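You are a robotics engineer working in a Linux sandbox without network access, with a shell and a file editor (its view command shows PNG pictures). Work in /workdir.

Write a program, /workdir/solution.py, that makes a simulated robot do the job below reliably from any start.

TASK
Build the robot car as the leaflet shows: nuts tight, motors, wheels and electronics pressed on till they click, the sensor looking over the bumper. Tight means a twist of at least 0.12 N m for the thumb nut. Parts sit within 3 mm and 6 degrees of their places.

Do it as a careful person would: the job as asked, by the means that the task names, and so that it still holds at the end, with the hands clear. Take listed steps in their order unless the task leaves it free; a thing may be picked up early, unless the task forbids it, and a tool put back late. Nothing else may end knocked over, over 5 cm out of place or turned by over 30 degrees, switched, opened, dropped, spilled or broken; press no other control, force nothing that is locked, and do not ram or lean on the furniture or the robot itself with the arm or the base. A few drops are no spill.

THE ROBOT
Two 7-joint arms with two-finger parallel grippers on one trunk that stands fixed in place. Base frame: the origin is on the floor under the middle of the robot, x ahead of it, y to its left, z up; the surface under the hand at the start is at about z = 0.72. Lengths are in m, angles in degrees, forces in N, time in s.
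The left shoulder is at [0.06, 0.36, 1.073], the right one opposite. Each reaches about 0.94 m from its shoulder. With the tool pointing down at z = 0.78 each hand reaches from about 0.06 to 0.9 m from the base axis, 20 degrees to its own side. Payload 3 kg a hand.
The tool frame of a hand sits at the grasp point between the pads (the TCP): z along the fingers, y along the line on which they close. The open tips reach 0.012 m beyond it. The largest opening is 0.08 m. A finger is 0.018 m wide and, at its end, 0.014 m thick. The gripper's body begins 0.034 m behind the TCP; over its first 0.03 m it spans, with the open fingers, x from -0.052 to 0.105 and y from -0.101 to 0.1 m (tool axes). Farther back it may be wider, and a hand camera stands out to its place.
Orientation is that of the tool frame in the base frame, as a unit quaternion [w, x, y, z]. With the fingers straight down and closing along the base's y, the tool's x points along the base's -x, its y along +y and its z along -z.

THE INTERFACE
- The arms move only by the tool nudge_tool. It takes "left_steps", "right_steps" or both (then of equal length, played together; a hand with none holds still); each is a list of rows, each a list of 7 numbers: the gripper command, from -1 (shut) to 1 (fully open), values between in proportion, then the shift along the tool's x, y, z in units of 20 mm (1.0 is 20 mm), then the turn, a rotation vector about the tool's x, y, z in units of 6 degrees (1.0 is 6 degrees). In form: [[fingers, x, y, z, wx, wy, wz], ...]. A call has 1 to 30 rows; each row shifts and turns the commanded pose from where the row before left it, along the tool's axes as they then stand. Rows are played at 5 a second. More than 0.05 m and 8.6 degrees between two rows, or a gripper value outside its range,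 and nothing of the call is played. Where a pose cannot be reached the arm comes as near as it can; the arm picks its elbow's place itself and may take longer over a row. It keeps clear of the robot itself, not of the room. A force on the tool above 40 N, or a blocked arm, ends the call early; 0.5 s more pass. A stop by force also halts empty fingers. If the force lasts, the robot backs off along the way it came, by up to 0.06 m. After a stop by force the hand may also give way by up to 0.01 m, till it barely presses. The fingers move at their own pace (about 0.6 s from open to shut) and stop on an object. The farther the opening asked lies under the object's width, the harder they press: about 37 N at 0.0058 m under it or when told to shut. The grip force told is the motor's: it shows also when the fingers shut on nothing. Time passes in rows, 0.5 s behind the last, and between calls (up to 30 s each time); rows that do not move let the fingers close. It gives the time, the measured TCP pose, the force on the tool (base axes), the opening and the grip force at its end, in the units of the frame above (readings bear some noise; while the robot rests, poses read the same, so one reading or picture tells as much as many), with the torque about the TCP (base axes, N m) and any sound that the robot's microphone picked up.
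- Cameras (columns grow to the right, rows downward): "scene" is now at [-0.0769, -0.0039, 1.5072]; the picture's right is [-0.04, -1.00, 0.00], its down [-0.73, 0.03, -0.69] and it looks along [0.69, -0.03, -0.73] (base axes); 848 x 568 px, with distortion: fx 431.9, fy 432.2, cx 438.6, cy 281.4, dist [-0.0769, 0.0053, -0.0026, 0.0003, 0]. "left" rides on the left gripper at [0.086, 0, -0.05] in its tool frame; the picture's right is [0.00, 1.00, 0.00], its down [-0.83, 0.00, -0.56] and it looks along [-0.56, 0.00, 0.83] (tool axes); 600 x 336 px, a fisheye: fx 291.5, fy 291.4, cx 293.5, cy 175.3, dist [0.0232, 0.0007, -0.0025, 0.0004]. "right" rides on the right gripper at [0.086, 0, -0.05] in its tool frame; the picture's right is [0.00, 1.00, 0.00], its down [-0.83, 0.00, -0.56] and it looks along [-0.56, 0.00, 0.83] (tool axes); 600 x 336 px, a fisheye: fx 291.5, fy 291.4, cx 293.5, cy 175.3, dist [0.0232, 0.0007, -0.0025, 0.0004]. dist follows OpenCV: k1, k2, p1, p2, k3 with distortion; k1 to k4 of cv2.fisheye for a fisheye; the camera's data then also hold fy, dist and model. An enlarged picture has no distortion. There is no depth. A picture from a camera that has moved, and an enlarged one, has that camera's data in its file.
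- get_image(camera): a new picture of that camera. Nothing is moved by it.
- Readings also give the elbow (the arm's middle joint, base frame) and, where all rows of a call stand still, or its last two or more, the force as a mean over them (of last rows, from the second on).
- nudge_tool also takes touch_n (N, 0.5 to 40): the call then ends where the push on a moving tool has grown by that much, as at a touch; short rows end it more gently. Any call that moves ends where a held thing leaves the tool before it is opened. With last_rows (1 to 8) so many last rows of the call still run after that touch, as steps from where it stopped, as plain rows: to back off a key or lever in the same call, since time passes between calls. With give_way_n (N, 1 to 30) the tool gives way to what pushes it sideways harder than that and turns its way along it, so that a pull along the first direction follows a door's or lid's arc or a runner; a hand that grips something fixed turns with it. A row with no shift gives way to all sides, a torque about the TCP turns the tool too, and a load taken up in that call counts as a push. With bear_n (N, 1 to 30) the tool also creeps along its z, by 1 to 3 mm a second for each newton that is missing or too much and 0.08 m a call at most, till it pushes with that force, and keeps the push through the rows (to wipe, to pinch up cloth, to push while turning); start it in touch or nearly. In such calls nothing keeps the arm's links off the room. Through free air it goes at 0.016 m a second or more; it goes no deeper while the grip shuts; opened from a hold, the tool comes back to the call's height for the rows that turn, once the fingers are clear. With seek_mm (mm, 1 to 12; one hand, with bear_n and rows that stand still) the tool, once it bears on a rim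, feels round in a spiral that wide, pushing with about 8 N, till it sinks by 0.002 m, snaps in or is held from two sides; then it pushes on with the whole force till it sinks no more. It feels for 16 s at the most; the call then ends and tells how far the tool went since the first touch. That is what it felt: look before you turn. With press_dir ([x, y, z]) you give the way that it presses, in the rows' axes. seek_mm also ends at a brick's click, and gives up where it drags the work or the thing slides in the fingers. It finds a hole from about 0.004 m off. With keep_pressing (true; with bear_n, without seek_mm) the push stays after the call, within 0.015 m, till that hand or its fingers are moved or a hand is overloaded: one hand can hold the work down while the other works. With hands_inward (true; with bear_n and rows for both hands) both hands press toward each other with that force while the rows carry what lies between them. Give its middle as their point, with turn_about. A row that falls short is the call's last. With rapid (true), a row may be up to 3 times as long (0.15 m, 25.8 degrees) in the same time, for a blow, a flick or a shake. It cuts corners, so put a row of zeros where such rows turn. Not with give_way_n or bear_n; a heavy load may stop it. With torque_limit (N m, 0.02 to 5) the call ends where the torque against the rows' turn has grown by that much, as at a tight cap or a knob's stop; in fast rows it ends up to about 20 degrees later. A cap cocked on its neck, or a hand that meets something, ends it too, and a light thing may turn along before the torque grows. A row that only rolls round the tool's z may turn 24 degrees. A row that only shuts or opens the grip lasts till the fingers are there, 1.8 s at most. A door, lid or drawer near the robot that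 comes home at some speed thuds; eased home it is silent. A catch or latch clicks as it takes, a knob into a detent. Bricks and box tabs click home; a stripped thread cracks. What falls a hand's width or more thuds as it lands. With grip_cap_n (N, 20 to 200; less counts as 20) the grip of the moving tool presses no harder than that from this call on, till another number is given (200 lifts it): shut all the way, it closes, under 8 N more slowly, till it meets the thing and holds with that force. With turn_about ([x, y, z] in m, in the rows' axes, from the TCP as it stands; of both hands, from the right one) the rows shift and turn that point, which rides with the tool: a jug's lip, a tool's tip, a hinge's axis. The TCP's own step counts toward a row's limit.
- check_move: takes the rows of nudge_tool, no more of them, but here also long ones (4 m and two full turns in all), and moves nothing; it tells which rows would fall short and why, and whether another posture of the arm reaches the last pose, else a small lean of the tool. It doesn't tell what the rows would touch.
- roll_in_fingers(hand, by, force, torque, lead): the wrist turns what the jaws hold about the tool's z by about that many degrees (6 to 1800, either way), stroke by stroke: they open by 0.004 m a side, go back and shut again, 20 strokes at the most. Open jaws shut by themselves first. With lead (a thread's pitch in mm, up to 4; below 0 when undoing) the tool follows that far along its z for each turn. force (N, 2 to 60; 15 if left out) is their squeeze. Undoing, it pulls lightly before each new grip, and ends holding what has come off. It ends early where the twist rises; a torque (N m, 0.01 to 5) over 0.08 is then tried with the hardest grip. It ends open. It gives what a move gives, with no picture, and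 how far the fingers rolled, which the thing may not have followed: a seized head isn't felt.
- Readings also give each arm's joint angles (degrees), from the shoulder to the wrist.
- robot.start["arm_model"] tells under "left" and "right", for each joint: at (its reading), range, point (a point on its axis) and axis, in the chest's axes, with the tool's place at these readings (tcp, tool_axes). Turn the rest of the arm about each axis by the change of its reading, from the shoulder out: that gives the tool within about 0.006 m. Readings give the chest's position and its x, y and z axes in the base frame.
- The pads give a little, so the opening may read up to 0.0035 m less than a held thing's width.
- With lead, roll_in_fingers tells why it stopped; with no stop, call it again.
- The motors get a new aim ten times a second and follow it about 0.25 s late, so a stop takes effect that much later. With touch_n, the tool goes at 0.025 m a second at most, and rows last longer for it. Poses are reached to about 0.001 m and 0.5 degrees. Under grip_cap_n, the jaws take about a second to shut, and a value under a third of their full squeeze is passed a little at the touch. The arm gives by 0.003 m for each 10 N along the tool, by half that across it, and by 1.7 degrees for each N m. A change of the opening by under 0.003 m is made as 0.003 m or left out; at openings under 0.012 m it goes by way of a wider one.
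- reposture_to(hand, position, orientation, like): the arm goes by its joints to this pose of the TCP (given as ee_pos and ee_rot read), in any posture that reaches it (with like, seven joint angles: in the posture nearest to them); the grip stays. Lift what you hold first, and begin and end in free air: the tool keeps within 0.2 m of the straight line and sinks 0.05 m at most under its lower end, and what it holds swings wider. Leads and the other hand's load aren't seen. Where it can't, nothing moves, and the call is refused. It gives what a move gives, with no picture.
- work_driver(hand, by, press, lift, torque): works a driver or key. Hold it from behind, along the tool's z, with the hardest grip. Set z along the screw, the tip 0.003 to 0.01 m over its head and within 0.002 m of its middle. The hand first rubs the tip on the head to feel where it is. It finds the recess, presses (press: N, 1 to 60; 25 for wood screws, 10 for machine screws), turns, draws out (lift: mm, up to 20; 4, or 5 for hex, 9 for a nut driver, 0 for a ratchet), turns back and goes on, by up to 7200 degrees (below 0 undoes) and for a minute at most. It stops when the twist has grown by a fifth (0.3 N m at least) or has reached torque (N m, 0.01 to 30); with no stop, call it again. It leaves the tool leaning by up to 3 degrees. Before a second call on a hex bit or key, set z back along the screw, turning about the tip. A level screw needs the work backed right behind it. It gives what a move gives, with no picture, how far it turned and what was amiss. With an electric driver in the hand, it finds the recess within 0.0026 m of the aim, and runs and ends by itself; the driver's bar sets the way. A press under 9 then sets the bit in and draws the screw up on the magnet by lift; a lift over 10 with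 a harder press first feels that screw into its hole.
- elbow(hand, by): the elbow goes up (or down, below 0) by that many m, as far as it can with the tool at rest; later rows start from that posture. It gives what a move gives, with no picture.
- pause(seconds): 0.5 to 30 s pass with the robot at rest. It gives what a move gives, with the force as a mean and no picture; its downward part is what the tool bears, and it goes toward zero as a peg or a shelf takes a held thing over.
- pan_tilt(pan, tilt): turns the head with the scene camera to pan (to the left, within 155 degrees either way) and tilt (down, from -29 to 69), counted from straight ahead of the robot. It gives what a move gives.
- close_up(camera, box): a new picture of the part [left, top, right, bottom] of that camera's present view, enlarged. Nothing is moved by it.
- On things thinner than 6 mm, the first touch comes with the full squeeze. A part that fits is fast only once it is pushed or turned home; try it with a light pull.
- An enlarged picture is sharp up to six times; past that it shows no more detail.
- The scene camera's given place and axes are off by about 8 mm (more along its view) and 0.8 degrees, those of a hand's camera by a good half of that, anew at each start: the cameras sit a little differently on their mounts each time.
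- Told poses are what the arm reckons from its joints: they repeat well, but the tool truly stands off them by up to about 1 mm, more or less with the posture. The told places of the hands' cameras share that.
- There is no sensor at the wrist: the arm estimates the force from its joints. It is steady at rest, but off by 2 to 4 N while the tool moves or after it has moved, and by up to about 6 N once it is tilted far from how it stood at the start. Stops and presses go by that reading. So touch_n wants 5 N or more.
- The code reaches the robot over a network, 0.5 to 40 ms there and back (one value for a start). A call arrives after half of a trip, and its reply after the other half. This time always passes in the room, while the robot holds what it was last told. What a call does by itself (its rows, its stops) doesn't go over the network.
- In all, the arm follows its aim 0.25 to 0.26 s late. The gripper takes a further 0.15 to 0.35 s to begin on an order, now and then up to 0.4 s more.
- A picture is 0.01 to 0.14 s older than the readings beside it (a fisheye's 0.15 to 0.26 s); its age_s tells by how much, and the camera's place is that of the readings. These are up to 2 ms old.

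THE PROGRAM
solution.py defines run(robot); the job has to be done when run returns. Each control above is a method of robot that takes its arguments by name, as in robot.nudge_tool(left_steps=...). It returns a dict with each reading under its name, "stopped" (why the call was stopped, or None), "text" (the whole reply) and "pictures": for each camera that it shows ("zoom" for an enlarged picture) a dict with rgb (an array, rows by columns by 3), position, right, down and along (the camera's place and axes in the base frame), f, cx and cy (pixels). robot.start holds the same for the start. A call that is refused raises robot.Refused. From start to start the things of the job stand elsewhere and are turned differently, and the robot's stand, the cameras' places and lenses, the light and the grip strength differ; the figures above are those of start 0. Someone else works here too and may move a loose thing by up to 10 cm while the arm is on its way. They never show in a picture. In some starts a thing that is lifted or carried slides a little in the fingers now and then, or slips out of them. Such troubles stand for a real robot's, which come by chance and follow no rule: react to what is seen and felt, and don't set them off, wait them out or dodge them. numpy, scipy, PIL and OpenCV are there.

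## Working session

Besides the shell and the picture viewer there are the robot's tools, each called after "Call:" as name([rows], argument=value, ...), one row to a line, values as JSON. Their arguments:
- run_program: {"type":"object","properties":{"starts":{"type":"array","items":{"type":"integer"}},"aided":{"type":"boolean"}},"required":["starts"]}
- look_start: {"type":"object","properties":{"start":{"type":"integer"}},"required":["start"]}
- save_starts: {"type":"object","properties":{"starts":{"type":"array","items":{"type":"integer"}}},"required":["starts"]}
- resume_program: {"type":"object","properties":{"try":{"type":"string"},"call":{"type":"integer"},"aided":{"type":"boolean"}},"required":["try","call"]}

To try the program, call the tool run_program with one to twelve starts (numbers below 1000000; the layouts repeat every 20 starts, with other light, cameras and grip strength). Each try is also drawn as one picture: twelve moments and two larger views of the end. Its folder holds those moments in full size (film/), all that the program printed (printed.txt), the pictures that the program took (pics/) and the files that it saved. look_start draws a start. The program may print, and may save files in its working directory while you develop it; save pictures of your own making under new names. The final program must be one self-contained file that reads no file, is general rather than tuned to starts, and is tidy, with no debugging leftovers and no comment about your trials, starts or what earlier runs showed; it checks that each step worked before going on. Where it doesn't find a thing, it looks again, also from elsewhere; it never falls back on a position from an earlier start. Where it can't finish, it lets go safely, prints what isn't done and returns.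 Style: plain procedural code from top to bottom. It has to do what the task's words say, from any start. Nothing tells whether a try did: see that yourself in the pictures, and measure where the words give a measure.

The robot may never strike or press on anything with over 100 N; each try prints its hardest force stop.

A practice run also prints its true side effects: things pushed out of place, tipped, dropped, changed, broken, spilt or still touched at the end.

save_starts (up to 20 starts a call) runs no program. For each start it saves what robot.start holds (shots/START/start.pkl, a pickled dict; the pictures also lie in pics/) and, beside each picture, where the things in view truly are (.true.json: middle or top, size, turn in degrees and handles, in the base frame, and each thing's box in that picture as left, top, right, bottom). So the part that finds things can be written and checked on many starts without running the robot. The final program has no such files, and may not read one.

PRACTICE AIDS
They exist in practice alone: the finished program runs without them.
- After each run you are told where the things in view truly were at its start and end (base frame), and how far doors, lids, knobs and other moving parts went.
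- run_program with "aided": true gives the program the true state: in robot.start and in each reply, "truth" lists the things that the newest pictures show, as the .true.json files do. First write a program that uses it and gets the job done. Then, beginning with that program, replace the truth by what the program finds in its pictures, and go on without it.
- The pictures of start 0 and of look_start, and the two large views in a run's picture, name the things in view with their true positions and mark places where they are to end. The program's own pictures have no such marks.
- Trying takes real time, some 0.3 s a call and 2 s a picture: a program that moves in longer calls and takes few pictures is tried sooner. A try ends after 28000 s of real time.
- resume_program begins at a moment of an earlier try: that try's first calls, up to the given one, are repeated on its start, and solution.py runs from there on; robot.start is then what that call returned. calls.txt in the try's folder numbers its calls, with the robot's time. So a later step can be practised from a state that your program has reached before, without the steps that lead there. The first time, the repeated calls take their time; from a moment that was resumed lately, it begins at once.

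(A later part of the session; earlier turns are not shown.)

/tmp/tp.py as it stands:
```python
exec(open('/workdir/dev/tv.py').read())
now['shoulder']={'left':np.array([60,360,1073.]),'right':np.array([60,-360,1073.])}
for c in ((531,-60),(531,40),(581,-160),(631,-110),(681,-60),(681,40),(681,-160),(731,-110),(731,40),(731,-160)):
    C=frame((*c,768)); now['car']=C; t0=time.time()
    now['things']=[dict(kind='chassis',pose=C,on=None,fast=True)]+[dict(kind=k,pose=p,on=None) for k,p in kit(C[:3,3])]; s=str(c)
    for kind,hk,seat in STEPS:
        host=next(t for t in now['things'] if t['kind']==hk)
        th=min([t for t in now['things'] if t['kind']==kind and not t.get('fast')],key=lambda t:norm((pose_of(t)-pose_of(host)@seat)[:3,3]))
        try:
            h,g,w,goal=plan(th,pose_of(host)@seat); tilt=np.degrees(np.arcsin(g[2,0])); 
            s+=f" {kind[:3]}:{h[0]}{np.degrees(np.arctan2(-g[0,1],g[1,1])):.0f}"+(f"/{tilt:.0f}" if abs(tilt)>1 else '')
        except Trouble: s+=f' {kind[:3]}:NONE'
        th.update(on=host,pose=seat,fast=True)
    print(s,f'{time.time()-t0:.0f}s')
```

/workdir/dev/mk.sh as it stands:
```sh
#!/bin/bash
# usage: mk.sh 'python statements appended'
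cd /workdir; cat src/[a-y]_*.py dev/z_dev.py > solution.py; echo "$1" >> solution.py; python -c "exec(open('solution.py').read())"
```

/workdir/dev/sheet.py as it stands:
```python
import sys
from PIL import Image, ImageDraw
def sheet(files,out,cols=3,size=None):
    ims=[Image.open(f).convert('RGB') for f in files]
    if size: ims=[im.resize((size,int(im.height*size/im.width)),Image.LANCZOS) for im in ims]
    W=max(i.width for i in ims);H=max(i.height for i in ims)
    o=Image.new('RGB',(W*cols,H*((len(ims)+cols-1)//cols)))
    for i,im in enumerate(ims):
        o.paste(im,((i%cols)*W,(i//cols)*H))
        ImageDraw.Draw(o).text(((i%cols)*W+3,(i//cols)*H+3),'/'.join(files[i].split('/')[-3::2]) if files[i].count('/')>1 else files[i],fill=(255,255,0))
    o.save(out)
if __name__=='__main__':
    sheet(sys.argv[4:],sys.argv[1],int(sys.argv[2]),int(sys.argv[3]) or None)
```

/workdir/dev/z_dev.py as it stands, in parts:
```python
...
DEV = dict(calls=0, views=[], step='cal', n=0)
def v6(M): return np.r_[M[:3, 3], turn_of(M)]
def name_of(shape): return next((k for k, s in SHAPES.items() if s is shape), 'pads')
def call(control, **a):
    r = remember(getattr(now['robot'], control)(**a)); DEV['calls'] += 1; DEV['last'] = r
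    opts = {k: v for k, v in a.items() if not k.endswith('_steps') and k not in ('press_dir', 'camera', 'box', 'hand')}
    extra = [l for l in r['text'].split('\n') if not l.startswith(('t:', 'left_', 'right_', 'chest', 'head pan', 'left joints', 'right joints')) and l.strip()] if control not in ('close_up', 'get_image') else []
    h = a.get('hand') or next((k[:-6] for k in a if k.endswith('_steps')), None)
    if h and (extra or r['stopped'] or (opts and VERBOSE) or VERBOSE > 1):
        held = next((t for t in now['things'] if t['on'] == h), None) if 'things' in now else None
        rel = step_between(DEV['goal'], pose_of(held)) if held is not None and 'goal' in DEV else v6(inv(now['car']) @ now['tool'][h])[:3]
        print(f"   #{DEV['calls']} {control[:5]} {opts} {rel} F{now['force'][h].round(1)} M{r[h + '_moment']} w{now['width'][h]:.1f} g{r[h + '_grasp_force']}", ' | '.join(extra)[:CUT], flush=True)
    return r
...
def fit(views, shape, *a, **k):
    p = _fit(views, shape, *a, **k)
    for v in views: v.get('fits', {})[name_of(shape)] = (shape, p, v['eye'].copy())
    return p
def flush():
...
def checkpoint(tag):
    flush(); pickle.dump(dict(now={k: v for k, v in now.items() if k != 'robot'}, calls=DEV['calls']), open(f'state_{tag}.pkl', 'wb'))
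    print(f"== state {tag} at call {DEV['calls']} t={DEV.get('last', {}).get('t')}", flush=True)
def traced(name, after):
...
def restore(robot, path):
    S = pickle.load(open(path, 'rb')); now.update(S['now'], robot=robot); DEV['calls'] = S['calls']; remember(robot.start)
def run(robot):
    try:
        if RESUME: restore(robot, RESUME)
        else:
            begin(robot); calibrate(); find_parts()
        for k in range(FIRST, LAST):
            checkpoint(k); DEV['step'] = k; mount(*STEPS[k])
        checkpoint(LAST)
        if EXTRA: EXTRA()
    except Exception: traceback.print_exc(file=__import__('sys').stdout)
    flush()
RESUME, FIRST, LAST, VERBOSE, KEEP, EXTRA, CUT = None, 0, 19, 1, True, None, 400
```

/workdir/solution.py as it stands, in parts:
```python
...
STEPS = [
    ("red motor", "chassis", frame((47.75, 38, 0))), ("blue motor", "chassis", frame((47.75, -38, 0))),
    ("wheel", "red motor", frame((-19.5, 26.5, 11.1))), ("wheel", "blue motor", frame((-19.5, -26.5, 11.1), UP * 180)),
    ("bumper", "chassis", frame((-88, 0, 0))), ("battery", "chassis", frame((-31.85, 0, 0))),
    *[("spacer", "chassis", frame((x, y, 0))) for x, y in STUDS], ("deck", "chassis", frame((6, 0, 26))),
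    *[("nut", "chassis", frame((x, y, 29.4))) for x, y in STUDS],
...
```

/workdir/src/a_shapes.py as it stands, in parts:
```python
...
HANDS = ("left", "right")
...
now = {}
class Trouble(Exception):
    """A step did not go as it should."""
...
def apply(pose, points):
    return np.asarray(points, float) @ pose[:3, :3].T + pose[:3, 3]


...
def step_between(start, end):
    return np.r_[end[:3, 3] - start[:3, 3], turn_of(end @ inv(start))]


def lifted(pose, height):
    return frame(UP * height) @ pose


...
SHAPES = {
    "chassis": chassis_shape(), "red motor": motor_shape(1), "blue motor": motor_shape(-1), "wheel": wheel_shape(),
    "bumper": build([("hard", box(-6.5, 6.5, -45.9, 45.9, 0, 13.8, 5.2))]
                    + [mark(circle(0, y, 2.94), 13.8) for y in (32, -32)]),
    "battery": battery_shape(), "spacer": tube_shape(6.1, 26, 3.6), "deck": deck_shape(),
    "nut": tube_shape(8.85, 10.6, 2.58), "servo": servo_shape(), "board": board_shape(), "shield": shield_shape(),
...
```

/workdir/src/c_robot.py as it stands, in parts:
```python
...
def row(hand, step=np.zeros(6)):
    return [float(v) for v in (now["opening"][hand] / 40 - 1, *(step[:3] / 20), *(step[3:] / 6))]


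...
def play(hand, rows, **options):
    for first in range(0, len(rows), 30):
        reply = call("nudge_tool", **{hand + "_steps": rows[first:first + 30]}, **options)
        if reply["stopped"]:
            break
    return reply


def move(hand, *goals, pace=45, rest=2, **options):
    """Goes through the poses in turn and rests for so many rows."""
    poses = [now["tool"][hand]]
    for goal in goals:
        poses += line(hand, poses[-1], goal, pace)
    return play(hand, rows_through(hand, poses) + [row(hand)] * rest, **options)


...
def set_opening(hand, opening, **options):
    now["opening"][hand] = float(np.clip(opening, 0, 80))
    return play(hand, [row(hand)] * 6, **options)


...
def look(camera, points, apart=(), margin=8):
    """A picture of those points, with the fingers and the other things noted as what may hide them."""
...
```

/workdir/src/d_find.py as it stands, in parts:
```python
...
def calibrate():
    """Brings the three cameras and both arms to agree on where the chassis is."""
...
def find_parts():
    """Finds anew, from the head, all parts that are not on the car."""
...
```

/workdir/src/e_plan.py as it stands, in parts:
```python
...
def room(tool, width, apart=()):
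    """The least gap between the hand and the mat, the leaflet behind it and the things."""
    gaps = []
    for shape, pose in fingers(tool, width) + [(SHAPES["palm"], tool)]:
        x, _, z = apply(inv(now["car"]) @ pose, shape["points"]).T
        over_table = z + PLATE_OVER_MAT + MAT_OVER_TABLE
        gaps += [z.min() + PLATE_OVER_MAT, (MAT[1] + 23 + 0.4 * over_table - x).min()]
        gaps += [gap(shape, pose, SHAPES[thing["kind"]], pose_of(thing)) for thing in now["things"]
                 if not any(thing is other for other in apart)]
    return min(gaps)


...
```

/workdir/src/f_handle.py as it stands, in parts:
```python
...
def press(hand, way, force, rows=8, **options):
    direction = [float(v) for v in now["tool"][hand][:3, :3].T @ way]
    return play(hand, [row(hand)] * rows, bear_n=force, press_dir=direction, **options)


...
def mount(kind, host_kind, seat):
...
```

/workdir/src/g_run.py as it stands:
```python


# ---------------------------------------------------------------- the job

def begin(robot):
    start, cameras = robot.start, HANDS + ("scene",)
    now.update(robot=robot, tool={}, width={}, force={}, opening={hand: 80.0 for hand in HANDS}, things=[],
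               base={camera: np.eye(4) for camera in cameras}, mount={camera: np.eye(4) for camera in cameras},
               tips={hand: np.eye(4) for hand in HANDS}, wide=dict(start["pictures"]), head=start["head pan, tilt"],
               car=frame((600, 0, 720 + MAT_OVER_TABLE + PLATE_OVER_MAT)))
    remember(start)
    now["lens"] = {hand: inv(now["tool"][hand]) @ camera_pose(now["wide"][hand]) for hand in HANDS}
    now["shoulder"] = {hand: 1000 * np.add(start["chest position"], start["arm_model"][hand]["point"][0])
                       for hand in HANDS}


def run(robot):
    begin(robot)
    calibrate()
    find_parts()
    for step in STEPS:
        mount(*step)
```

View /tmp/a.png

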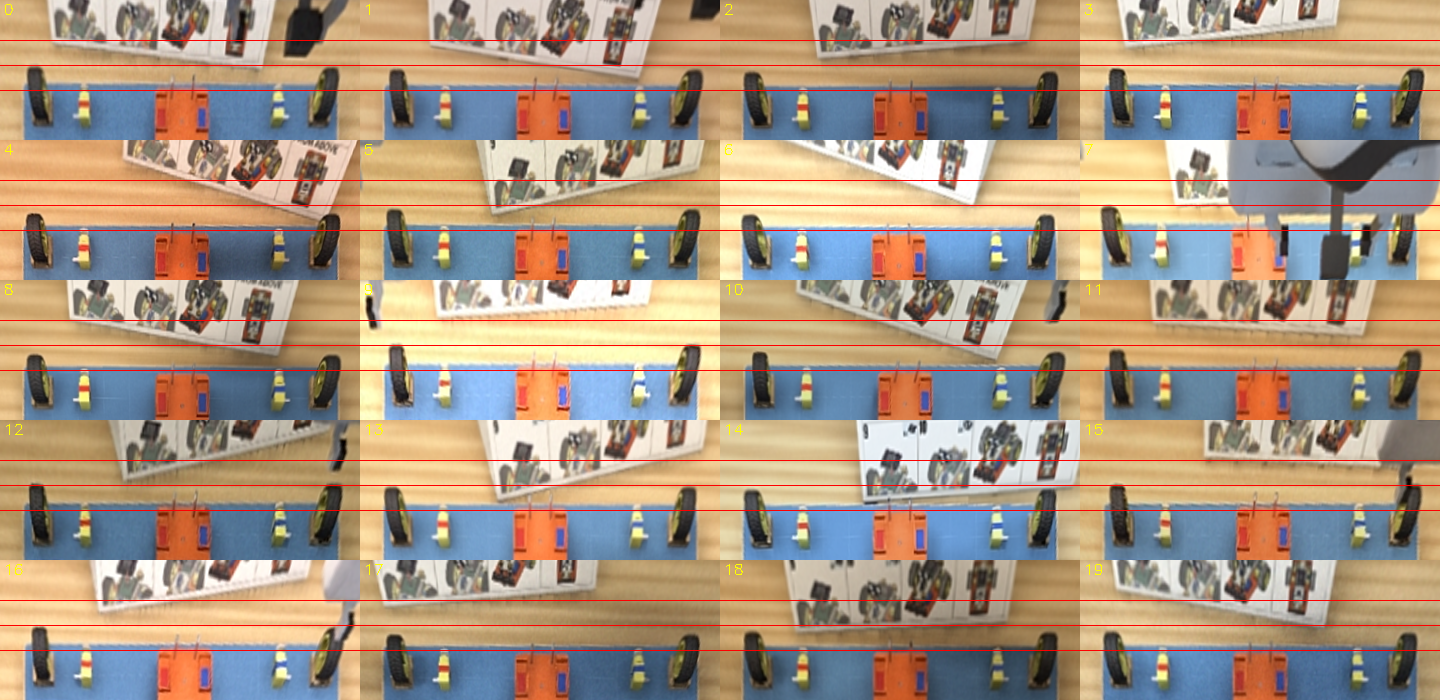

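```bash
cd /workdir; sed -i 's/(MAT\[1\] + 23 + 0.4 \* over_table - x)/(LEAFLET_FOOT + 0.42 * over_table - x)/' src/e_plan.py; sed -i 's/^MAT = (-205, 117, -310, 310)\(.*\)$/MAT = (-205, 125, -310, 310)\1\nLEAFLET_FOOT = 156.0  # the least x of the leaflet, which leans back behind the mat/' src/a_shapes.py; sed -i 's/(731,40),(731,-160)/(731,-60),(731,-160)/' /tmp/tp.py; python /tmp/tp.py | cut -c1-120; dev/mk.sh 'LAST=4'
```

```text
(531, -60) red:r90 blu:r90/10 whe:l-90 whe:r-90 bum:l-90 bat:l-90 spa:l-75 spa:l-75 spa:l-90 spa:l-75 dec:r-0 nut:r120 n
(531, 40) red:l-90/10 blu:l-90 whe:l-90 whe:r-90 bum:l-90 bat:l-90 spa:l-75 spa:l-60 spa:l-75 spa:l-60 dec:r-0 nut:l-60 
(581, -160) red:r90 blu:r-90 whe:l-90 whe:r-90 bum:r90 bat:r90 spa:r75 spa:r75 spa:r90 spa:r90 dec:r-0 nut:r120 nut:r60 
(631, -110) red:r90 blu:r-90 whe:l-90 whe:r-90 bum:l-90 bat:l-90 spa:r75 spa:r75 spa:r90 spa:r90 dec:r-0 nut:r120 nut:r6
(681, -60) red:l-90/10 blu:r90/10 whe:l-90 whe:r-90 bum:l-90 bat:l-90 spa:r75 spa:r90 spa:l-75 spa:l-75 dec:r-0 nut:r120
(681, 40) red:l-90/10 blu:r90/10 whe:l-90 whe:r-90 bum:l-90 bat:l-90 spa:l-60 spa:l-60 spa:l-60 spa:l-60 dec:r-0 nut:l-6
(681, -160) red:r90/-10 blu:r-90 whe:l-90 whe:r-90 bum:r90 bat:r90 spa:r75 spa:r75 spa:r75 spa:r75 dec:r-0 nut:r30 nut:r
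(731, -110) red:NONE blu:r-90 whe:l-90/-10 whe:r-90 bum:r90 bat:l-90 spa:r75 spa:r45/-10 spa:r75 spa:r75 dec:r-0 nut:r30
(731, -60) red:NONE blu:r-90/10 whe:l-90 whe:r-90 bum:l-90 bat:l-90 spa:l-60/-20 spa:r60/-20 spa:l-75 spa:l-60 dec:r-0 n
(731, -160) red:NONE blu:r-90 whe:l-90/-30 whe:r-90 bum:r90 bat:r90/-10 spa:r75 spa:r75/-10 spa:r75 spa:r75 dec:r-0 nut:
```

Call:
run_program(starts=[8])

```text
start 8: the program ran to its end; ended at 140 s after 76 calls; force stops 0; side effects: none; picture: runs/011_start8/film.png
truly, at the start (base frame, m): battery pack middle [0.522, 0.195, 0.749], turned -90.0 degrees; bumper bar middle [0.377, 0.165, 0.747], turned -90.0 degrees; upper deck middle [0.445, -0.328, 0.749], turned -90.0 degrees; deck spacer middle [0.522, 0.115, 0.753], turned -90.0 degrees; deck spacer middle [0.492, 0.07, 0.753], turned -90.0 degrees; deck spacer middle [0.462, 0.115, 0.753], turned -90.0 degrees; deck spacer middle [0.432, 0.07, 0.753], turned -90.0 degrees; red banded motor middle [0.612, 0.125, 0.751], turned -90.0 degrees; car wheel middle [0.611, 0.208, 0.773], turned -180.0 degrees; blue banded motor middle [0.612, -0.245, 0.751], turned -90.0 degrees; car wheel middle [0.611, -0.328, 0.773], turned 0.0 degrees; thumb nut middle [0.385, 0.018, 0.745], turned -90.0 degrees; thumb nut middle [0.385, -0.034, 0.745], turned -90.0 degrees; thumb nut middle [0.385, -0.086, 0.745], turned -90.0 degrees; thumb nut middle [0.385, -0.138, 0.745], turned -90.0 degrees; control board middle [0.502, -0.23, 0.752], turned -90.0 degrees
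truly, at the end (base frame, m): battery pack middle [0.522, 0.195, 0.749], turned -90.0 degrees; bumper bar middle [0.377, 0.165, 0.747], turned -90.0 degrees; upper deck middle [0.445, -0.328, 0.749], turned -90.0 degrees; deck spacer middle [0.522, 0.115, 0.753], turned -90.0 degrees; deck spacer middle [0.492, 0.07, 0.753], turned -90.0 degrees; deck spacer middle [0.462, 0.115, 0.753], turned -90.0 degrees; deck spacer middle [0.432, 0.07, 0.753], turned -90.0 degrees; red banded motor middle [0.579, -0.021, 0.779], turned -90.0 degrees; car wheel middle [0.611, 0.208, 0.773], turned 180.0 degrees; blue banded motor middle [0.625, -0.174, 0.751], turned -73.0 degrees; car wheel middle [0.611, -0.328, 0.773], turned 0.0 degrees; thumb nut middle [0.385, 0.018, 0.745], turned -90.0 degrees; thumb nut middle [0.385, -0.034, 0.745], turned -90.0 degrees; thumb nut middle [0.385, -0.086, 0.745], turned -90.0 degrees; thumb nut middle [0.385, -0.138, 0.745], turned -90.0 degrees; control board middle [0.502, -0.23, 0.752], turned -90.0 degrees
0. 0.]
  parts deck [ -86 -268    0]; wheel [ 80 268   0]; wheel [  80 -268 -180]; battery [ -9 255   0]; board [ -29 -170    0]; shield [-129 -170    0]; bumper [-154  225    0]; red motor [ 81 185   0]; blue motor [  81 -185    0]; servo [-81 285   1]; sensor [-87 232  92]; spacer [ -9 175   0]; spacer [-39 130   0]; spacer [-69 175   0]; spacer [-99 130   0]; nut [-146   78    0]; nut [-146  -26    0]; nut [-146  -78    0]; nut [-146   26    0]
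== state 0 at call 40 t=None
  plan red motor right grip [ 0.1  0.  19.   0.  -0.  90. ] seat yaw 0 stretch 656 537
  measure chassis [ 0.21  0.23  0.14 -0.2  -0.02 -0.03] [0.72, 0.71]
  measure red motor [-0.27  0.31 -0.32 -0.2   0.06 -0.31] [0.72, 0.77]
   #49 nudge {'touch_n': 9} [ 80.3  184.9   -9.04] F[-1.6  0.6  2.7] M[-0.09, -0.16, -0.06] w70.9 g0.0 
  held red motor [-0.08 -0.91 -0.67  0.    0.75  0.01] [0.67] w60.8
  held red motor [ 0.05 -0.16 -0.36 -0.12 -0.39  0.14] [0.68] w60.8
   #60 nudge {'touch_n': 8} [ 0.49  0.37  1.94  0.16 -0.25 -0.31] F[-1.6 -0.2  3.7] M[-0.07, -0.19, -0.07] w60.8 g26.7 stopped in row 7 (right hand): the force on the tool changed by as much as was asked; the commanded pose now lies on the row's line, as far along as the tool got
   #61 nudge {'bear_n': 15} [ 0.91  0.8   1.53  0.24 -0.01 -0.14] F[-3.8 -1.7 13.5] M[-0.14, 0.09, 0.01] w60.8 g26.6 
   #62 nudge {'bear_n': 28} [ 0.46  0.85  0.13  0.07  0.15 -0.14] F[-10.   -6.6  26.6] M[-0.16, 0.24, 0.11] w60.8 g26.8 heard: snap
  measure red motor [ 0.29  0.5   0.46 -0.74  0.15  0.13] [0.72, 0.71]
== state 1 at call 68 t=None
  plan blue motor right grip [ 0.1   0.   20.34 -7.85  7.85 89.75] seat yaw 0 stretch 496 516
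  measure chassis [ 0.47  0.65 -0.04  0.11  0.09  0.02] [0.74, 0.64]
  measure FAILED blue motor [0.73, 0.0]
Traceback (most recent call last):
  File "solution.py", line 1095, in run
    checkpoint(k); DEV['step'] = k; mount(*STEPS[k])
                                    ~~~~~^^^^^^^^^^^
  File "solution.py", line 994, in mount
    take(hand, thing, grip, width)
    ~~~~^^^^^^^^^^^^^^^^^^^^^^^^^^
  File "solution.py", line 937, in take
    thing["pose"] = measure(hand, thing, grip)
                    ~~~~~~~^^^^^^^^^^^^^^^^^^^
  File "solution.py", line 1073, in measure
    try: r = _measure(hand, thing, *a, **k)
             ~~~~~~~~^^^^^^^^^^^^^^^^^^^^^^
  File "solution.py", line 919, in measure
    raise Trouble(f"the {thing['kind']} is not where it was")
<run_path>.Trouble: the blue motor is not where it was
```

```bash
cd /workdir; python - <<'E'
p='/workdir/src/g_run.py'; s=open(p).read()
i=s.index('def run(robot):')
s=s[:i]+'''def do_step(kind, host_kind, seat):
    for _ in range(3):
        try:
            return mount(kind, host_kind, seat)
        except Trouble as trouble:
            print(f"{trouble}; looking again")
            if any(thing["on"] in HANDS for thing in now["things"]):
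                raise
            find_parts()
    raise Trouble(f"the {kind} is not on the car")


def run(robot):
    begin(robot)
    calibrate()
    find_parts()
    for step in STEPS:
        do_step(*step)
'''
open(p,'w').write(s)
p='/workdir/dev/z_dev.py'; s=open(p).read()
s=s.replace("mount(*STEPS[k])","do_step(*STEPS[k])")
s=s.replace("""' | '.join(extra)[:CUT], flush=True)""","""short(' | '.join(extra))[:CUT], flush=True)""")
s=s.replace("def call(control","""def short(t):
    for a, b in (("the force on the tool changed by as much as was asked; the commanded pose now lies on the row's line, as far along as the tool got", 'touch'), (' (right hand)', ''), (' (left hand)', '')): t = t.replace(a, b)
    return t
import builtins
_log = open('log.txt', 'w') if os.path.basename(os.getcwd()) != 'workdir' else None
def print(*a, **k):
    k.pop('file', None); k.pop('flush', None); builtins.print(*a, file=_log, flush=True, **k)
def call(control""")
s=s.replace("except Exception: traceback.print_exc(file=__import__('sys').stdout)","except Exception: print(traceback.format_exc()[-900:]); builtins.print('EXCEPTION at step', DEV['step'])")
s=s.replace("DEV['last'] = r","DEV['t'] = r.get('t', DEV.get('t'))").replace("DEV.get('last', {}).get('t')","DEV.get('t')")
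open(p,'w').write(s)
E
head -8 runs/011_start8/printed.txt | cut -c1-200; dev/mk.sh 'RESUME="/workdir/runs/011_start8/state_1.pkl"; FIRST=1; LAST=11'
```

```text
  car [531.33 -59.8  768.31   0.     0.     0.11] 
  left mount [ 4.12 -0.38 -9.61 -0.08  0.05 -0.07] base [-0.19  0.53  0.16  0.05 -0.07 -0.02] tips [-0.44 -0.97  0.  ] 
  right mount [ 0.01 -0.15 -2.23  0.16 -0.01 -0.23] base [ 0.19 -0.53 -0.16 -0.03 -0.09  0.02] tips [-0.45  0.34  0.  ] 
  scene mount [ 1.13 -5.53 12.25  0.42  0.09  0.12] base [0. 0. 0. 0. 0. 0.] tips [0. 0. 0.]
  parts deck [ -86 -268    0]; wheel [ 80 268   0]; wheel [  80 -268 -180]; battery [ -9 255   0]; board [ -29 -170    0]; shield [-129 -170    0]; bumper [-154  225    0]; red motor [ 81 185   0]; bl
== state 0 at call 40 t=None
  plan red motor right grip [ 0.1  0.  19.   0.  -0.  90. ] seat yaw 0 stretch 656 537
  measure chassis [ 0.21  0.23  0.14 -0.2  -0.02 -0.03] [0.72, 0.71]
```

Call:
resume_program(try="011_start8", call=68)

```text
start 8: the program ran to its end; ended at 164 s after 15 calls; force stops 0; side effects: none; picture: runs/012_start8/film.png
truly, at the start (base frame, m): battery pack middle [0.522, 0.195, 0.749], turned -90.0 degrees; bumper bar middle [0.377, 0.165, 0.747], turned -90.0 degrees; upper deck middle [0.445, -0.328, 0.749], turned -90.0 degrees; deck spacer middle [0.522, 0.115, 0.753], turned -90.0 degrees; deck spacer middle [0.492, 0.07, 0.753], turned -90.0 degrees; deck spacer middle [0.462, 0.115, 0.753], turned -90.0 degrees; deck spacer middle [0.432, 0.07, 0.753], turned -90.0 degrees; red banded motor middle [0.612, 0.125, 0.751], turned -90.0 degrees; car wheel middle [0.611, 0.208, 0.773], turned -180.0 degrees; blue banded motor middle [0.612, -0.245, 0.751], turned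 -90.0 degrees; car wheel middle [0.611, -0.328, 0.773], turned 0.0 degrees; thumb nut middle [0.385, 0.018, 0.745], turned -90.0 degrees; thumb nut middle [0.385, -0.034, 0.745], turned -90.0 degrees; thumb nut middle [0.385, -0.086, 0.745], turned -90.0 degrees; thumb nut middle [0.385, -0.138, 0.745], turned -90.0 degrees; control board middle [0.502, -0.23, 0.752], turned -90.0 degrees
truly, at the end (base frame, m): battery pack middle [0.522, 0.195, 0.749], turned -90.0 degrees; bumper bar middle [0.377, 0.165, 0.747], turned -90.0 degrees; upper deck middle [0.445, -0.328, 0.749], turned -90.0 degrees; deck spacer middle [0.522, 0.115, 0.753], turned -90.0 degrees; deck spacer middle [0.492, 0.07, 0.753], turned -90.0 degrees; deck spacer middle [0.462, 0.115, 0.753], turned -90.0 degrees; deck spacer middle [0.432, 0.07, 0.753], turned -90.0 degrees; red banded motor middle [0.579, -0.021, 0.779], turned -90.0 degrees; car wheel middle [0.611, 0.208, 0.773], turned 180.0 degrees; blue banded motor middle [0.63, -0.149, 0.751], turned -72.0 degrees; car wheel middle [0.611, -0.328, 0.773], turned 0.0 degrees; thumb nut middle [0.385, 0.018, 0.745], turned -90.0 degrees; thumb nut middle [0.385, -0.034, 0.745], turned -90.0 degrees; thumb nut middle [0.385, -0.086, 0.745], turned -90.0 degrees; thumb nut middle [0.385, -0.138, 0.745], turned -90.0 degrees; control board middle [0.502, -0.23, 0.752], turned -90.0 degrees
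EXCEPTION at step 1
```

```bash
cd /workdir; ls runs | tail -2; cat $(ls -d runs/* | tail -1)/log.txt | cut -c1-220
```

```text
011_start8
012_start8
== state 1 at call 68 t=None
  plan blue motor right grip [ 0.1   0.   20.34 -7.85  7.85 89.75] seat yaw 0 stretch 496 516
  measure chassis [ 0.73  0.8  -0.4   0.33  0.04 -0.01] [0.74, 0.68]
  measure FAILED blue motor [0.73, 0.0]
the blue motor is not where it was; looking again
  parts deck [ -86 -268    0]; wheel [ 80 268   0]; wheel [  80 -268  180]; battery [ -9 255   0]; board [ -29 -170    0]; shield [-129 -170    0]; bumper [-154  225    0]; blue motor [ 99 -90  18]; servo [-81 285   1]; 
no hand can bring the blue motor to its place; looking again
  parts deck [ -86 -268    0]; wheel [ 80 268   0]; wheel [  80 -268 -180]; battery [ -9 255   0]; board [ -29 -170    0]; shield [-129 -170    0]; bumper [-154  225    0]; blue motor [ 99 -90  18]; servo [-81 285   1]; 
no hand can bring the blue motor to its place; looking again
  parts deck [ -86 -268    0]; wheel [ 80 268   0]; wheel [  80 -268 -180]; battery [ -9 255   0]; board [ -29 -170    0]; shield [-129 -170    0]; bumper [-154  225    0]; blue motor [ 99 -90  18]; servo [-81 285   1]; 
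Traceback (most recent call last):
  File "solution.py", line 1114, in run
    checkpoint(k); DEV['step'] = k; do_step(*STEPS[k])
                                    ~~~~~~~^^^^^^^^^^^
  File "solution.py", line 1023, in do_step
    raise Trouble(f"the {kind} is not on the car")
<run_path>.Trouble: the blue motor is not on the car
```

```bash
cd /workdir; dev/mk.sh 'RESUME="/workdir/runs/011_start8/state_1.pkl"; FIRST=1; LAST=11; LEAFLET_FOOT=185'; cat > dev/l.sh <<'E'
#!/bin/bash
# last log
cd /workdir; cut -c1-${1:-200} $(ls -d runs/* | tail -1)/log.txt
E
chmod +x dev/l.sh
```

```text
(no output)
```

Call:
resume_program(try="011_start8", call=68)

```text
start 8: the program ran to its end; ended at 314 s after 104 calls; force stops 0; side effects: none; picture: runs/013_start8/film.png
truly, at the start (base frame, m): battery pack middle [0.522, 0.195, 0.749], turned -90.0 degrees; bumper bar middle [0.377, 0.165, 0.747], turned -90.0 degrees; upper deck middle [0.445, -0.328, 0.749], turned -90.0 degrees; deck spacer middle [0.522, 0.115, 0.753], turned -90.0 degrees; deck spacer middle [0.492, 0.07, 0.753], turned -90.0 degrees; deck spacer middle [0.462, 0.115, 0.753], turned -90.0 degrees; deck spacer middle [0.432, 0.07, 0.753], turned -90.0 degrees; red banded motor middle [0.612, 0.125, 0.751], turned -90.0 degrees; car wheel middle [0.611, 0.208, 0.773], turned -180.0 degrees; blue banded motor middle [0.612, -0.245, 0.751], turned -90.0 degrees; car wheel middle [0.611, -0.328, 0.773], turned 0.0 degrees; thumb nut middle [0.385, 0.018, 0.745], turned -90.0 degrees; thumb nut middle [0.385, -0.034, 0.745], turned -90.0 degrees; thumb nut middle [0.385, -0.086, 0.745], turned -90.0 degrees; thumb nut middle [0.385, -0.138, 0.745], turned -90.0 degrees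; control board middle [0.502, -0.23, 0.752], turned -90.0 degrees
truly, at the end (base frame, m): battery pack middle [0.522, 0.195, 0.749], turned -90.0 degrees; bumper bar middle [0.377, 0.165, 0.747], turned -90.0 degrees; upper deck middle [0.445, -0.328, 0.749], turned -90.0 degrees; deck spacer middle [0.522, 0.115, 0.753], turned -90.0 degrees; deck spacer middle [0.492, 0.07, 0.753], turned -90.0 degrees; deck spacer middle [0.462, 0.115, 0.753], turned -90.0 degrees; deck spacer middle [0.432, 0.07, 0.753], turned -90.0 degrees; red banded motor middle [0.578, -0.018, 0.779], turned -89.0 degrees; car wheel middle [0.558, 0.008, 0.776], turned 116.0 degrees; blue banded motor middle [0.578, -0.093, 0.786], turned -89.0 degrees; car wheel middle [0.559, -0.12, 0.789], turned -43.0 degrees; thumb nut middle [0.385, 0.018, 0.745], turned -90.0 degrees; thumb nut middle [0.385, -0.034, 0.745], turned -90.0 degrees; thumb nut middle [0.385, -0.086, 0.745], turned -90.0 degrees; thumb nut middle [0.385, -0.138, 0.745], turned -90.0 degrees; control board middle [0.502, -0.23, 0.752], turned -90.0 degrees
EXCEPTION at step 3
```

```bash
cd /workdir; dev/l.sh | tail -n +7
```

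```text
  plan blue motor right grip [ 0.1  0.  19.   0.  -0.  90. ] seat yaw 0 stretch 531 500
  measure chassis [ 0.48  0.59  0.08  0.04  0.01 -0.  ] [0.69, 0.62]
  measure blue motor [ 0.02  0.18  1.7  -0.04 -0.16 -0.02] [0.68, 0.66]
   #88 nudge {'touch_n': 9} [ 98.97 -89.56  -7.26] F[-0.8  0.7  3.3] M[-0.11, -0.21, 0.05] w70.8 g0.1 
  held blue motor [ 0.25 -0.79  0.99 -0.1   0.65  0.32] [0.6] w60.9
  held blue motor [-0.42  0.23  0.44  0.16 -0.21  0.16] [0.58] w60.9
   #98 nudge {'touch_n': 8} [ 0.14  0.31  1.35 -0.06 -0.03  0.02] F[ 0.1 -1.4  3.6] M[0.06, -0.03, -0.02] w60.9 g21.5 stopped in row 6: touch
   #99 nudge {'bear_n': 15} [0.25 0.54 0.95 0.02 0.21 0.02] F[-3.4 -2.3 13.8] M[0.09, 0.21, -0.02] w60.9 g22.2 
   #100 nudge {'bear_n': 28} [ 0.21  0.48  0.05 -0.14  0.05  0.27] F[-9.  -3.9 26.5] M[-0.23, 0.11, 0.15] w60.9 g22.2 heard: snap
  measure blue motor [ 0.56  0.59  0.77 -0.86 -0.11  0.83] [0.71, 0.66]
== state 2 at call 106 t=191.5
  plan wheel left grip [  0.   0.   5.  -0.  -0. -90.] seat yaw 0 stretch 492 531
  measure red motor [-0.2   0.19  0.45 -0.    0.26  0.29] [0.68, 0.69]
  measure wheel [ 0.27 -1.03  0.45 -0.37 -0.01 -0.08] [0.82, 0.74]
   #116 nudge {'touch_n': 9} [ 80.5  267.09  10.9 ] F[1.4 0.1 1.3] M[-0.15, 0.18, 0.12] w76.0 g0.0 
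  held wheel [ 0.18  1.51 -0.49  0.04 -2.03 -1.35] [0.66] w64.6
  held wheel [ 0.13 -0.   -0.09  0.02 -0.73  0.25] [0.61] w64.6
   #126 nudge {'touch_n': 8} [ 0.04  1.49  0.12 -0.02  0.11  0.28] F[-0.2  1.9  0.9] M[-0.14, 0.12, 0.03] w64.6 g21.4 stopped in row 8: touch
   #127 nudge {'bear_n': 15} [ 0.83 -0.09  0.22  0.14  0.27  0.44] F[-3.4 13.4  4.9] M[-0.22, -0.01, -0.04] w64.6 g21.4 
   #128 nudge {'bear_n': 28} [ 0.72 -1.47  0.32  0.47  0.43  0.37] F[-7.8 26.5  9.9] M[-0.07, 0.0, -0.19] w64.6 g21.9 heard: snap
  measure wheel [ 1.92 -4.51  4.03  0.34 -0.01 -2.45] [0.74, 0.72]
== state 3 at call 134 t=235.1
  plan wheel right grip [  0.   0.   5.  -0.  -0. -90.] seat yaw -180 stretch 473 472
  measure blue motor [-2.65 -4.39  4.54 -0.47 -1.56 -2.07] [0.67, 0.6]
  measure wheel [ 0.1   0.9  -0.17  0.18 -0.03 -0.07] [0.81, 0.75]
   #144 nudge {'touch_n': 9} [  80.1  -267.1     9.12] F[-2.   1.   2.4] M[-0.24, -0.2, 0.26] w75.9 g0.0 
  held wheel [ 0.31 -0.8  -0.76  0.09 -2.92  0.77] [0.67] w64.7
  held wheel [ 0.27  0.05 -0.04  0.09 -0.36 -0.36] [0.63] w64.6
   #157 nudge {'touch_n': 8} [ 2.26 -1.97  0.19  0.04  0.01  0.02] F[ 3.3 -1.7  1.1] M[0.05, -0.28, -0.1] w64.6 g21.0 stopped in row 8: touch
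   #158 nudge {'bear_n': 15} [2.76 4.03 0.48 0.04 0.01 0.02] F[  6.  -10.7   3.9] M[0.08, -0.16, 0.22] w64.6 g20.9 
   #159 nudge {'bear_n': 28} [ 3.14  5.68  0.39 -0.52  0.25 -0.24] F[  1.3 -25.8   8.1] M[-0.26, -0.24, 0.21] w64.7 g21.1 heard: snap
  measure FAILED wheel [0.37, 0.1]
the wheel is not where it was; looking again
  parts deck [ -86 -268    0]; battery [ -9 255   0]; board [ -29 -169    0]; shield [-129 -170    0]; bumper [-154  225    0]; servo [-81 285   1]; sensor [-87 232  90]; spacer [ -9 175   0]; spacer 
no wheel was found; looking again
  parts deck [ -86 -268    0]; battery [ -9 255   0]; board [ -29 -170    0]; shield [-129 -170    0]; bumper [-154  225    0]; servo [-81 285   1]; sensor [-87 232  90]; spacer [ -9 175   0]; spacer 
no wheel was found; looking again
  parts deck [ -86 -268    0]; battery [ -9 255   0]; board [ -29 -170    0]; shield [-129 -170    0]; bumper [-154  225    0]; servo [-81 285   1]; sensor [-87 232  90]; spacer [ -9 175   0]; spacer 
Traceback (most recent call last):
  File "solution.py", line 1114, in run
    checkpoint(k); DEV['step'] = k; do_step(*STEPS[k])
                                    ~~~~~~~^^^^^^^^^^^
  File "solution.py", line 1023, in do_step
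    raise Trouble(f"the {kind} is not on the car")
<run_path>.Trouble: the wheel is not on the car
```

View /workdir/runs/013_start8/film.png

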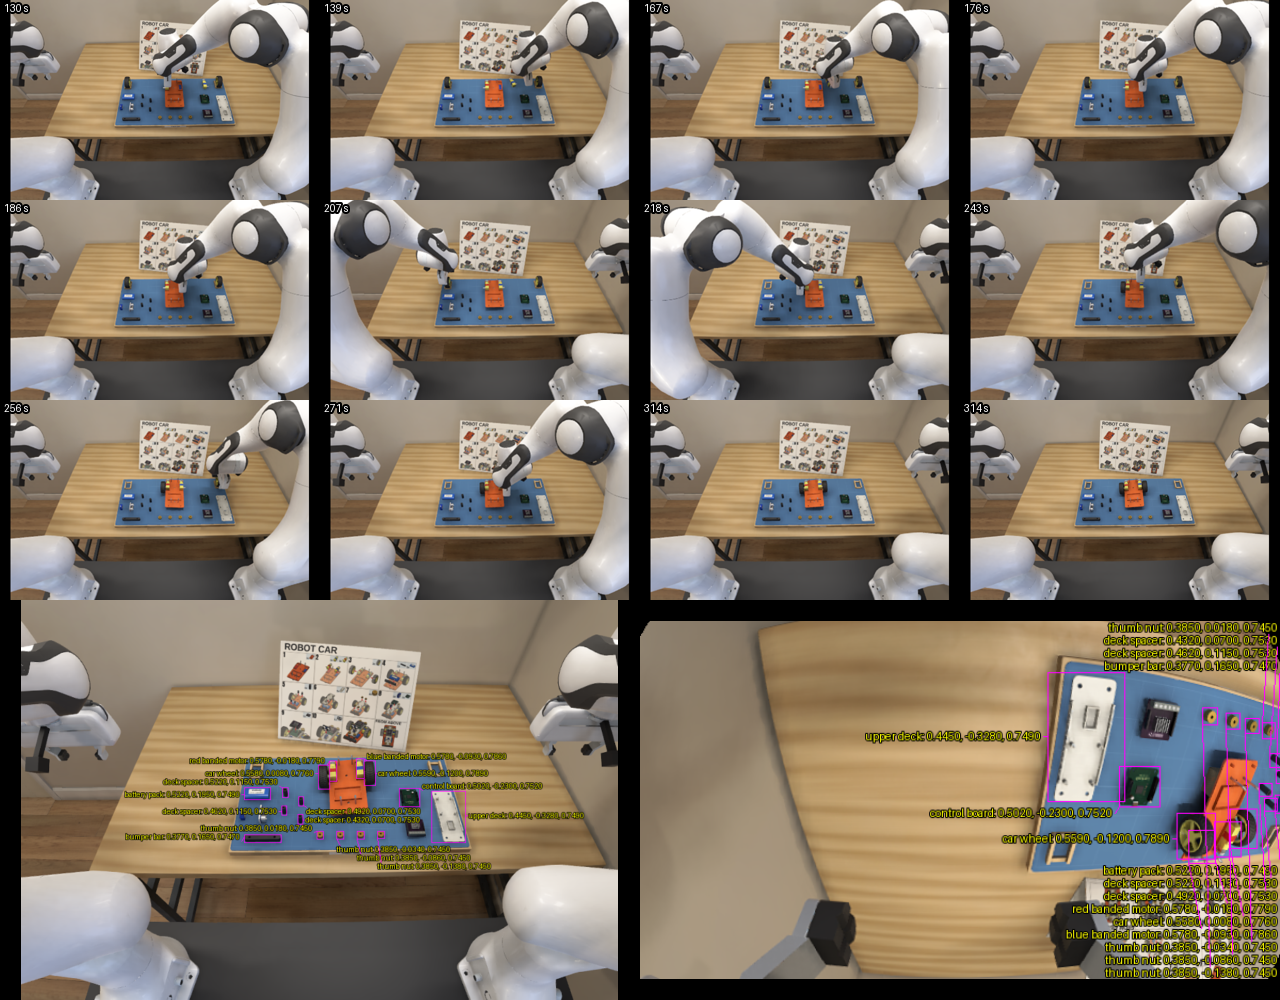

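```bash
cd /workdir; ls runs/013_start8/ov | tr '\n' ' '; python dev/sheet.py /tmp/a.png 4 400 $(ls runs/013_start8/ov/*_2.jpg | tail -8) $(ls runs/013_start8/ov/*_[lr]_3.jpg | sed -n '1,2p;7,8p')
```

```text
0070_r_1.jpg 0072_r_1.jpg 0074_r_1.jpg 0076_r_1.jpg 0078_s_1.jpg 0079_s_1.jpg 0081_r_1.jpg 0083_r_1.jpg 0085_r_1.jpg 0087_r_1.jpg 0093_r_1.jpg 0095_r_1.jpg 0104_r_1.jpg 0106_r_1.jpg 0109_l_2.jpg 0111_l_2.jpg 0113_l_2.jpg 0115_l_2.jpg 0121_l_2.jpg 0123_l_2.jpg 0132_l_2.jpg 0134_l_2.jpg 0137_r_3.jpg 0139_r_3.jpg 0141_r_3.jpg 0143_r_3.jpg 0152_r_3.jpg 0154_r_3.jpg 0163_r_3.jpg 0165_r_3.jpg 0167_s_3.jpg 0168_s_3.jpg 0169_s_3.jpg 0170_s_3.jpg 0171_s_3.jpg 0172_s_3.jpg views_1_0070.pkl views_2_0109.pkl views_3_0137.pkl 
```

View /tmp/a.png

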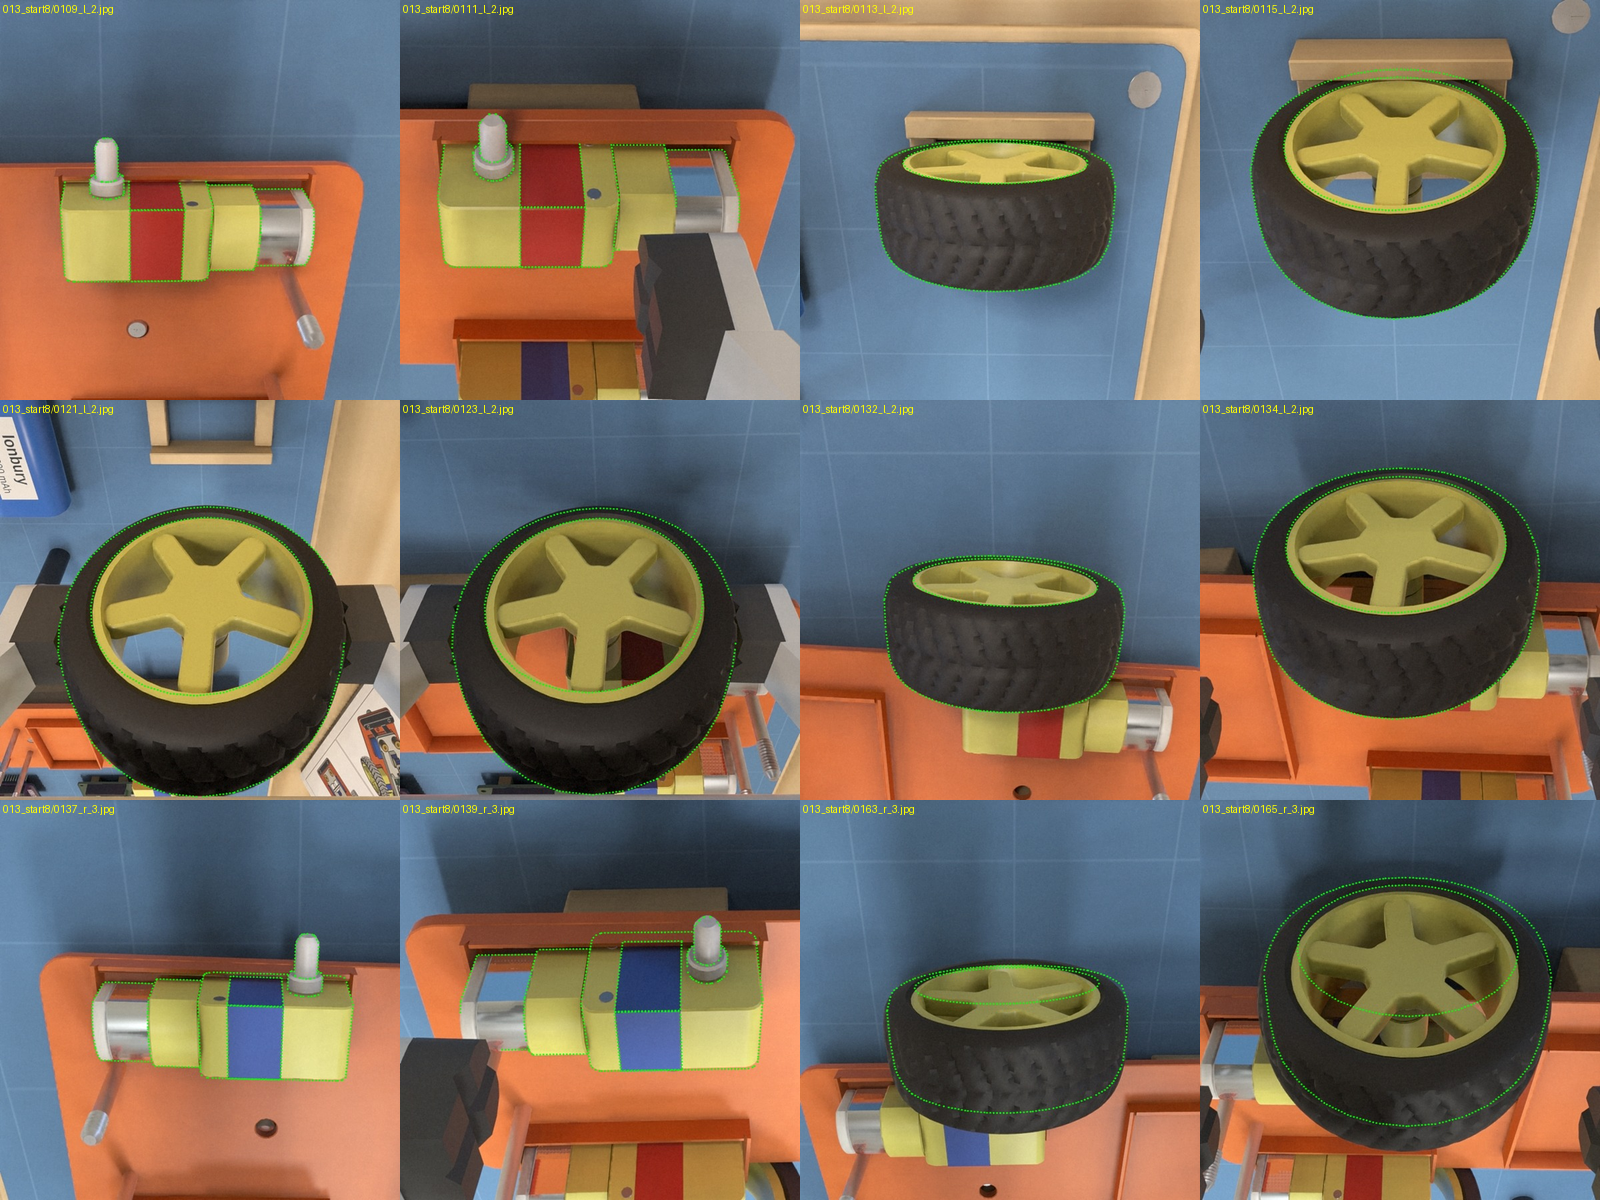

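```bash
cd /workdir; cat > /tmp/x.py <<'E'
def run(robot):
    restore(robot,"/workdir/runs/013_start8/state_2.pkl"); DEV['calls']=126; h='left'; now['opening'][h]=58.; now['things']=now['things'][:1]
    globals()['VERBOSE']=2
    def see(tag):
        v=look('scene',apply(now['car'],SHAPES['chassis']['points']),now['things'],20); p=fit([v],SHAPES['chassis'],now['car'],(5,5,5,3,3,3)); print(tag,step_between(now['car'],p))
    see('touch')
    way=np.array([0,-1.,0])
    for f in (10,14,18,22,26):
        r=press(h,way,f,6); call('pause',seconds=1); print('   after', now['force'][h], v6(inv(now['car'])@now['tool'][h])[:3])
        if 'snap' in r['text']: break
    see('pressed')
    play(h,[row(h)]*3)
    set_opening(h,71); see('open')
    move(h,lifted(now['tool'][h],42),pace=10); see('lifted')
    flush()
E
dev/mk.sh "$(cat /tmp/x.py)"
```

```text
(no output)
```

Call:
resume_program(try="013_start8", call=126)

```text
start 8: the program ran to its end; ended at 245 s after 17 calls; force stops 0; side effects: none; picture: runs/014_start8/film.png
truly, at the start (base frame, m): battery pack middle [0.522, 0.195, 0.749], turned -90.0 degrees; bumper bar middle [0.377, 0.165, 0.747], turned -90.0 degrees; upper deck middle [0.445, -0.328, 0.749], turned -90.0 degrees; deck spacer middle [0.522, 0.115, 0.753], turned -90.0 degrees; deck spacer middle [0.492, 0.07, 0.753], turned -90.0 degrees; deck spacer middle [0.462, 0.115, 0.753], turned -90.0 degrees; deck spacer middle [0.432, 0.07, 0.753], turned -90.0 degrees; red banded motor middle [0.612, 0.125, 0.751], turned -90.0 degrees; car wheel middle [0.611, 0.208, 0.773], turned -180.0 degrees; blue banded motor middle [0.612, -0.245, 0.751], turned -90.0 degrees; car wheel middle [0.611, -0.328, 0.773],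 turned 0.0 degrees; thumb nut middle [0.385, 0.018, 0.745], turned -90.0 degrees; thumb nut middle [0.385, -0.034, 0.745], turned -90.0 degrees; thumb nut middle [0.385, -0.086, 0.745], turned -90.0 degrees; thumb nut middle [0.385, -0.138, 0.745], turned -90.0 degrees; control board middle [0.502, -0.23, 0.752], turned -90.0 degrees
truly, at the end (base frame, m): battery pack middle [0.522, 0.195, 0.749], turned -90.0 degrees; bumper bar middle [0.377, 0.165, 0.747], turned -90.0 degrees; upper deck middle [0.445, -0.328, 0.749], turned -90.0 degrees; deck spacer middle [0.522, 0.115, 0.753], turned -90.0 degrees; deck spacer middle [0.492, 0.07, 0.753], turned -90.0 degrees; deck spacer middle [0.462, 0.115, 0.753], turned -90.0 degrees; deck spacer middle [0.432, 0.07, 0.753], turned -90.0 degrees; red banded motor middle [0.579, -0.024, 0.784], turned -91.0 degrees; car wheel middle [0.559, 0.003, 0.783], turned 179.0 degrees; blue banded motor middle [0.577, -0.1, 0.784], turned -91.0 degrees; car wheel middle [0.611, -0.328, 0.773], turned 0.0 degrees; thumb nut middle [0.385, 0.018, 0.745], turned -90.0 degrees; thumb nut middle [0.385, -0.034, 0.745], turned -90.0 degrees; thumb nut middle [0.385, -0.086, 0.745], turned -90.0 degrees; thumb nut middle [0.385, -0.138, 0.745], turned -90.0 degrees; control board middle [0.502, -0.23, 0.752], turned -90.0 degrees
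```

```bash
cd /workdir; dev/l.sh; python dev/sheet.py /tmp/a.png 2 700 $(ls -d runs/* | tail -1)/ov/*.jpg
```

```text
touch [-0.   -0.42 -0.27  0.01  0.07 -0.05]
   #128 nudge {'bear_n': 10} [27.33 64.02 15.83] F[-1.7  8.4  2.6] M[-0.2, 0.11, 0.03] w64.6 g21.4 
   after [-1.45  9.59  3.09] [27.43 64.02 15.83]
   #130 nudge {'bear_n': 14} [27.63 63.82 15.83] F[-2.9 13.7  4.5] M[-0.18, 0.13, -0.02] w64.6 g21.2 
   after [-2.8  14.13  4.55] [27.63 63.82 15.73]
   #132 nudge {'bear_n': 18} [27.63 63.42 15.73] F[-1.8 17.1  5. ] M[-0.18, 0.13, -0.04] w64.6 g20.9 
   after [-1.78 16.31  5.23] [27.43 62.92 16.12]
   #134 nudge {'bear_n': 22} [27.53 62.82 16.13] F[-3.6 21.6  6.4] M[-0.15, 0.2, -0.06] w64.6 g21.4 
   after [-2.79 22.59  6.31] [27.63 62.72 16.13]
   #136 nudge {'bear_n': 26} [27.63 62.62 15.93] F[-3.7 25.8  7.3] M[-0.16, 0.2, -0.11] w64.6 g22.3 
   after [-3.95 27.21  7.68] [27.73 62.52 15.93]
pressed [ 0.31 -0.39 -0.1  -0.02  0.14 -0.49]
   #139 nudge {} [27.73 62.52 15.93] F[-3.7 27.1  7.6] M[-0.12, 0.21, -0.09] w64.6 g21.3 
   #140 nudge {} [27.53 62.32 16.73] F[ 0.9 -0.1  0.9] M[-0.14, 0.05, -0.09] w70.5 g0.1 
open [ 0.05 -0.35 -0.33 -0.02  0.08  0.26]
   #142 nudge {} [26.55 51.18 57.91] F[0.6 0.8 0.5] M[-0.16, 0.01, -0.02] w70.5 g0.0 
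lifted [-0.38 -1.07  1.92  0.03 -1.6  -0.94]
```

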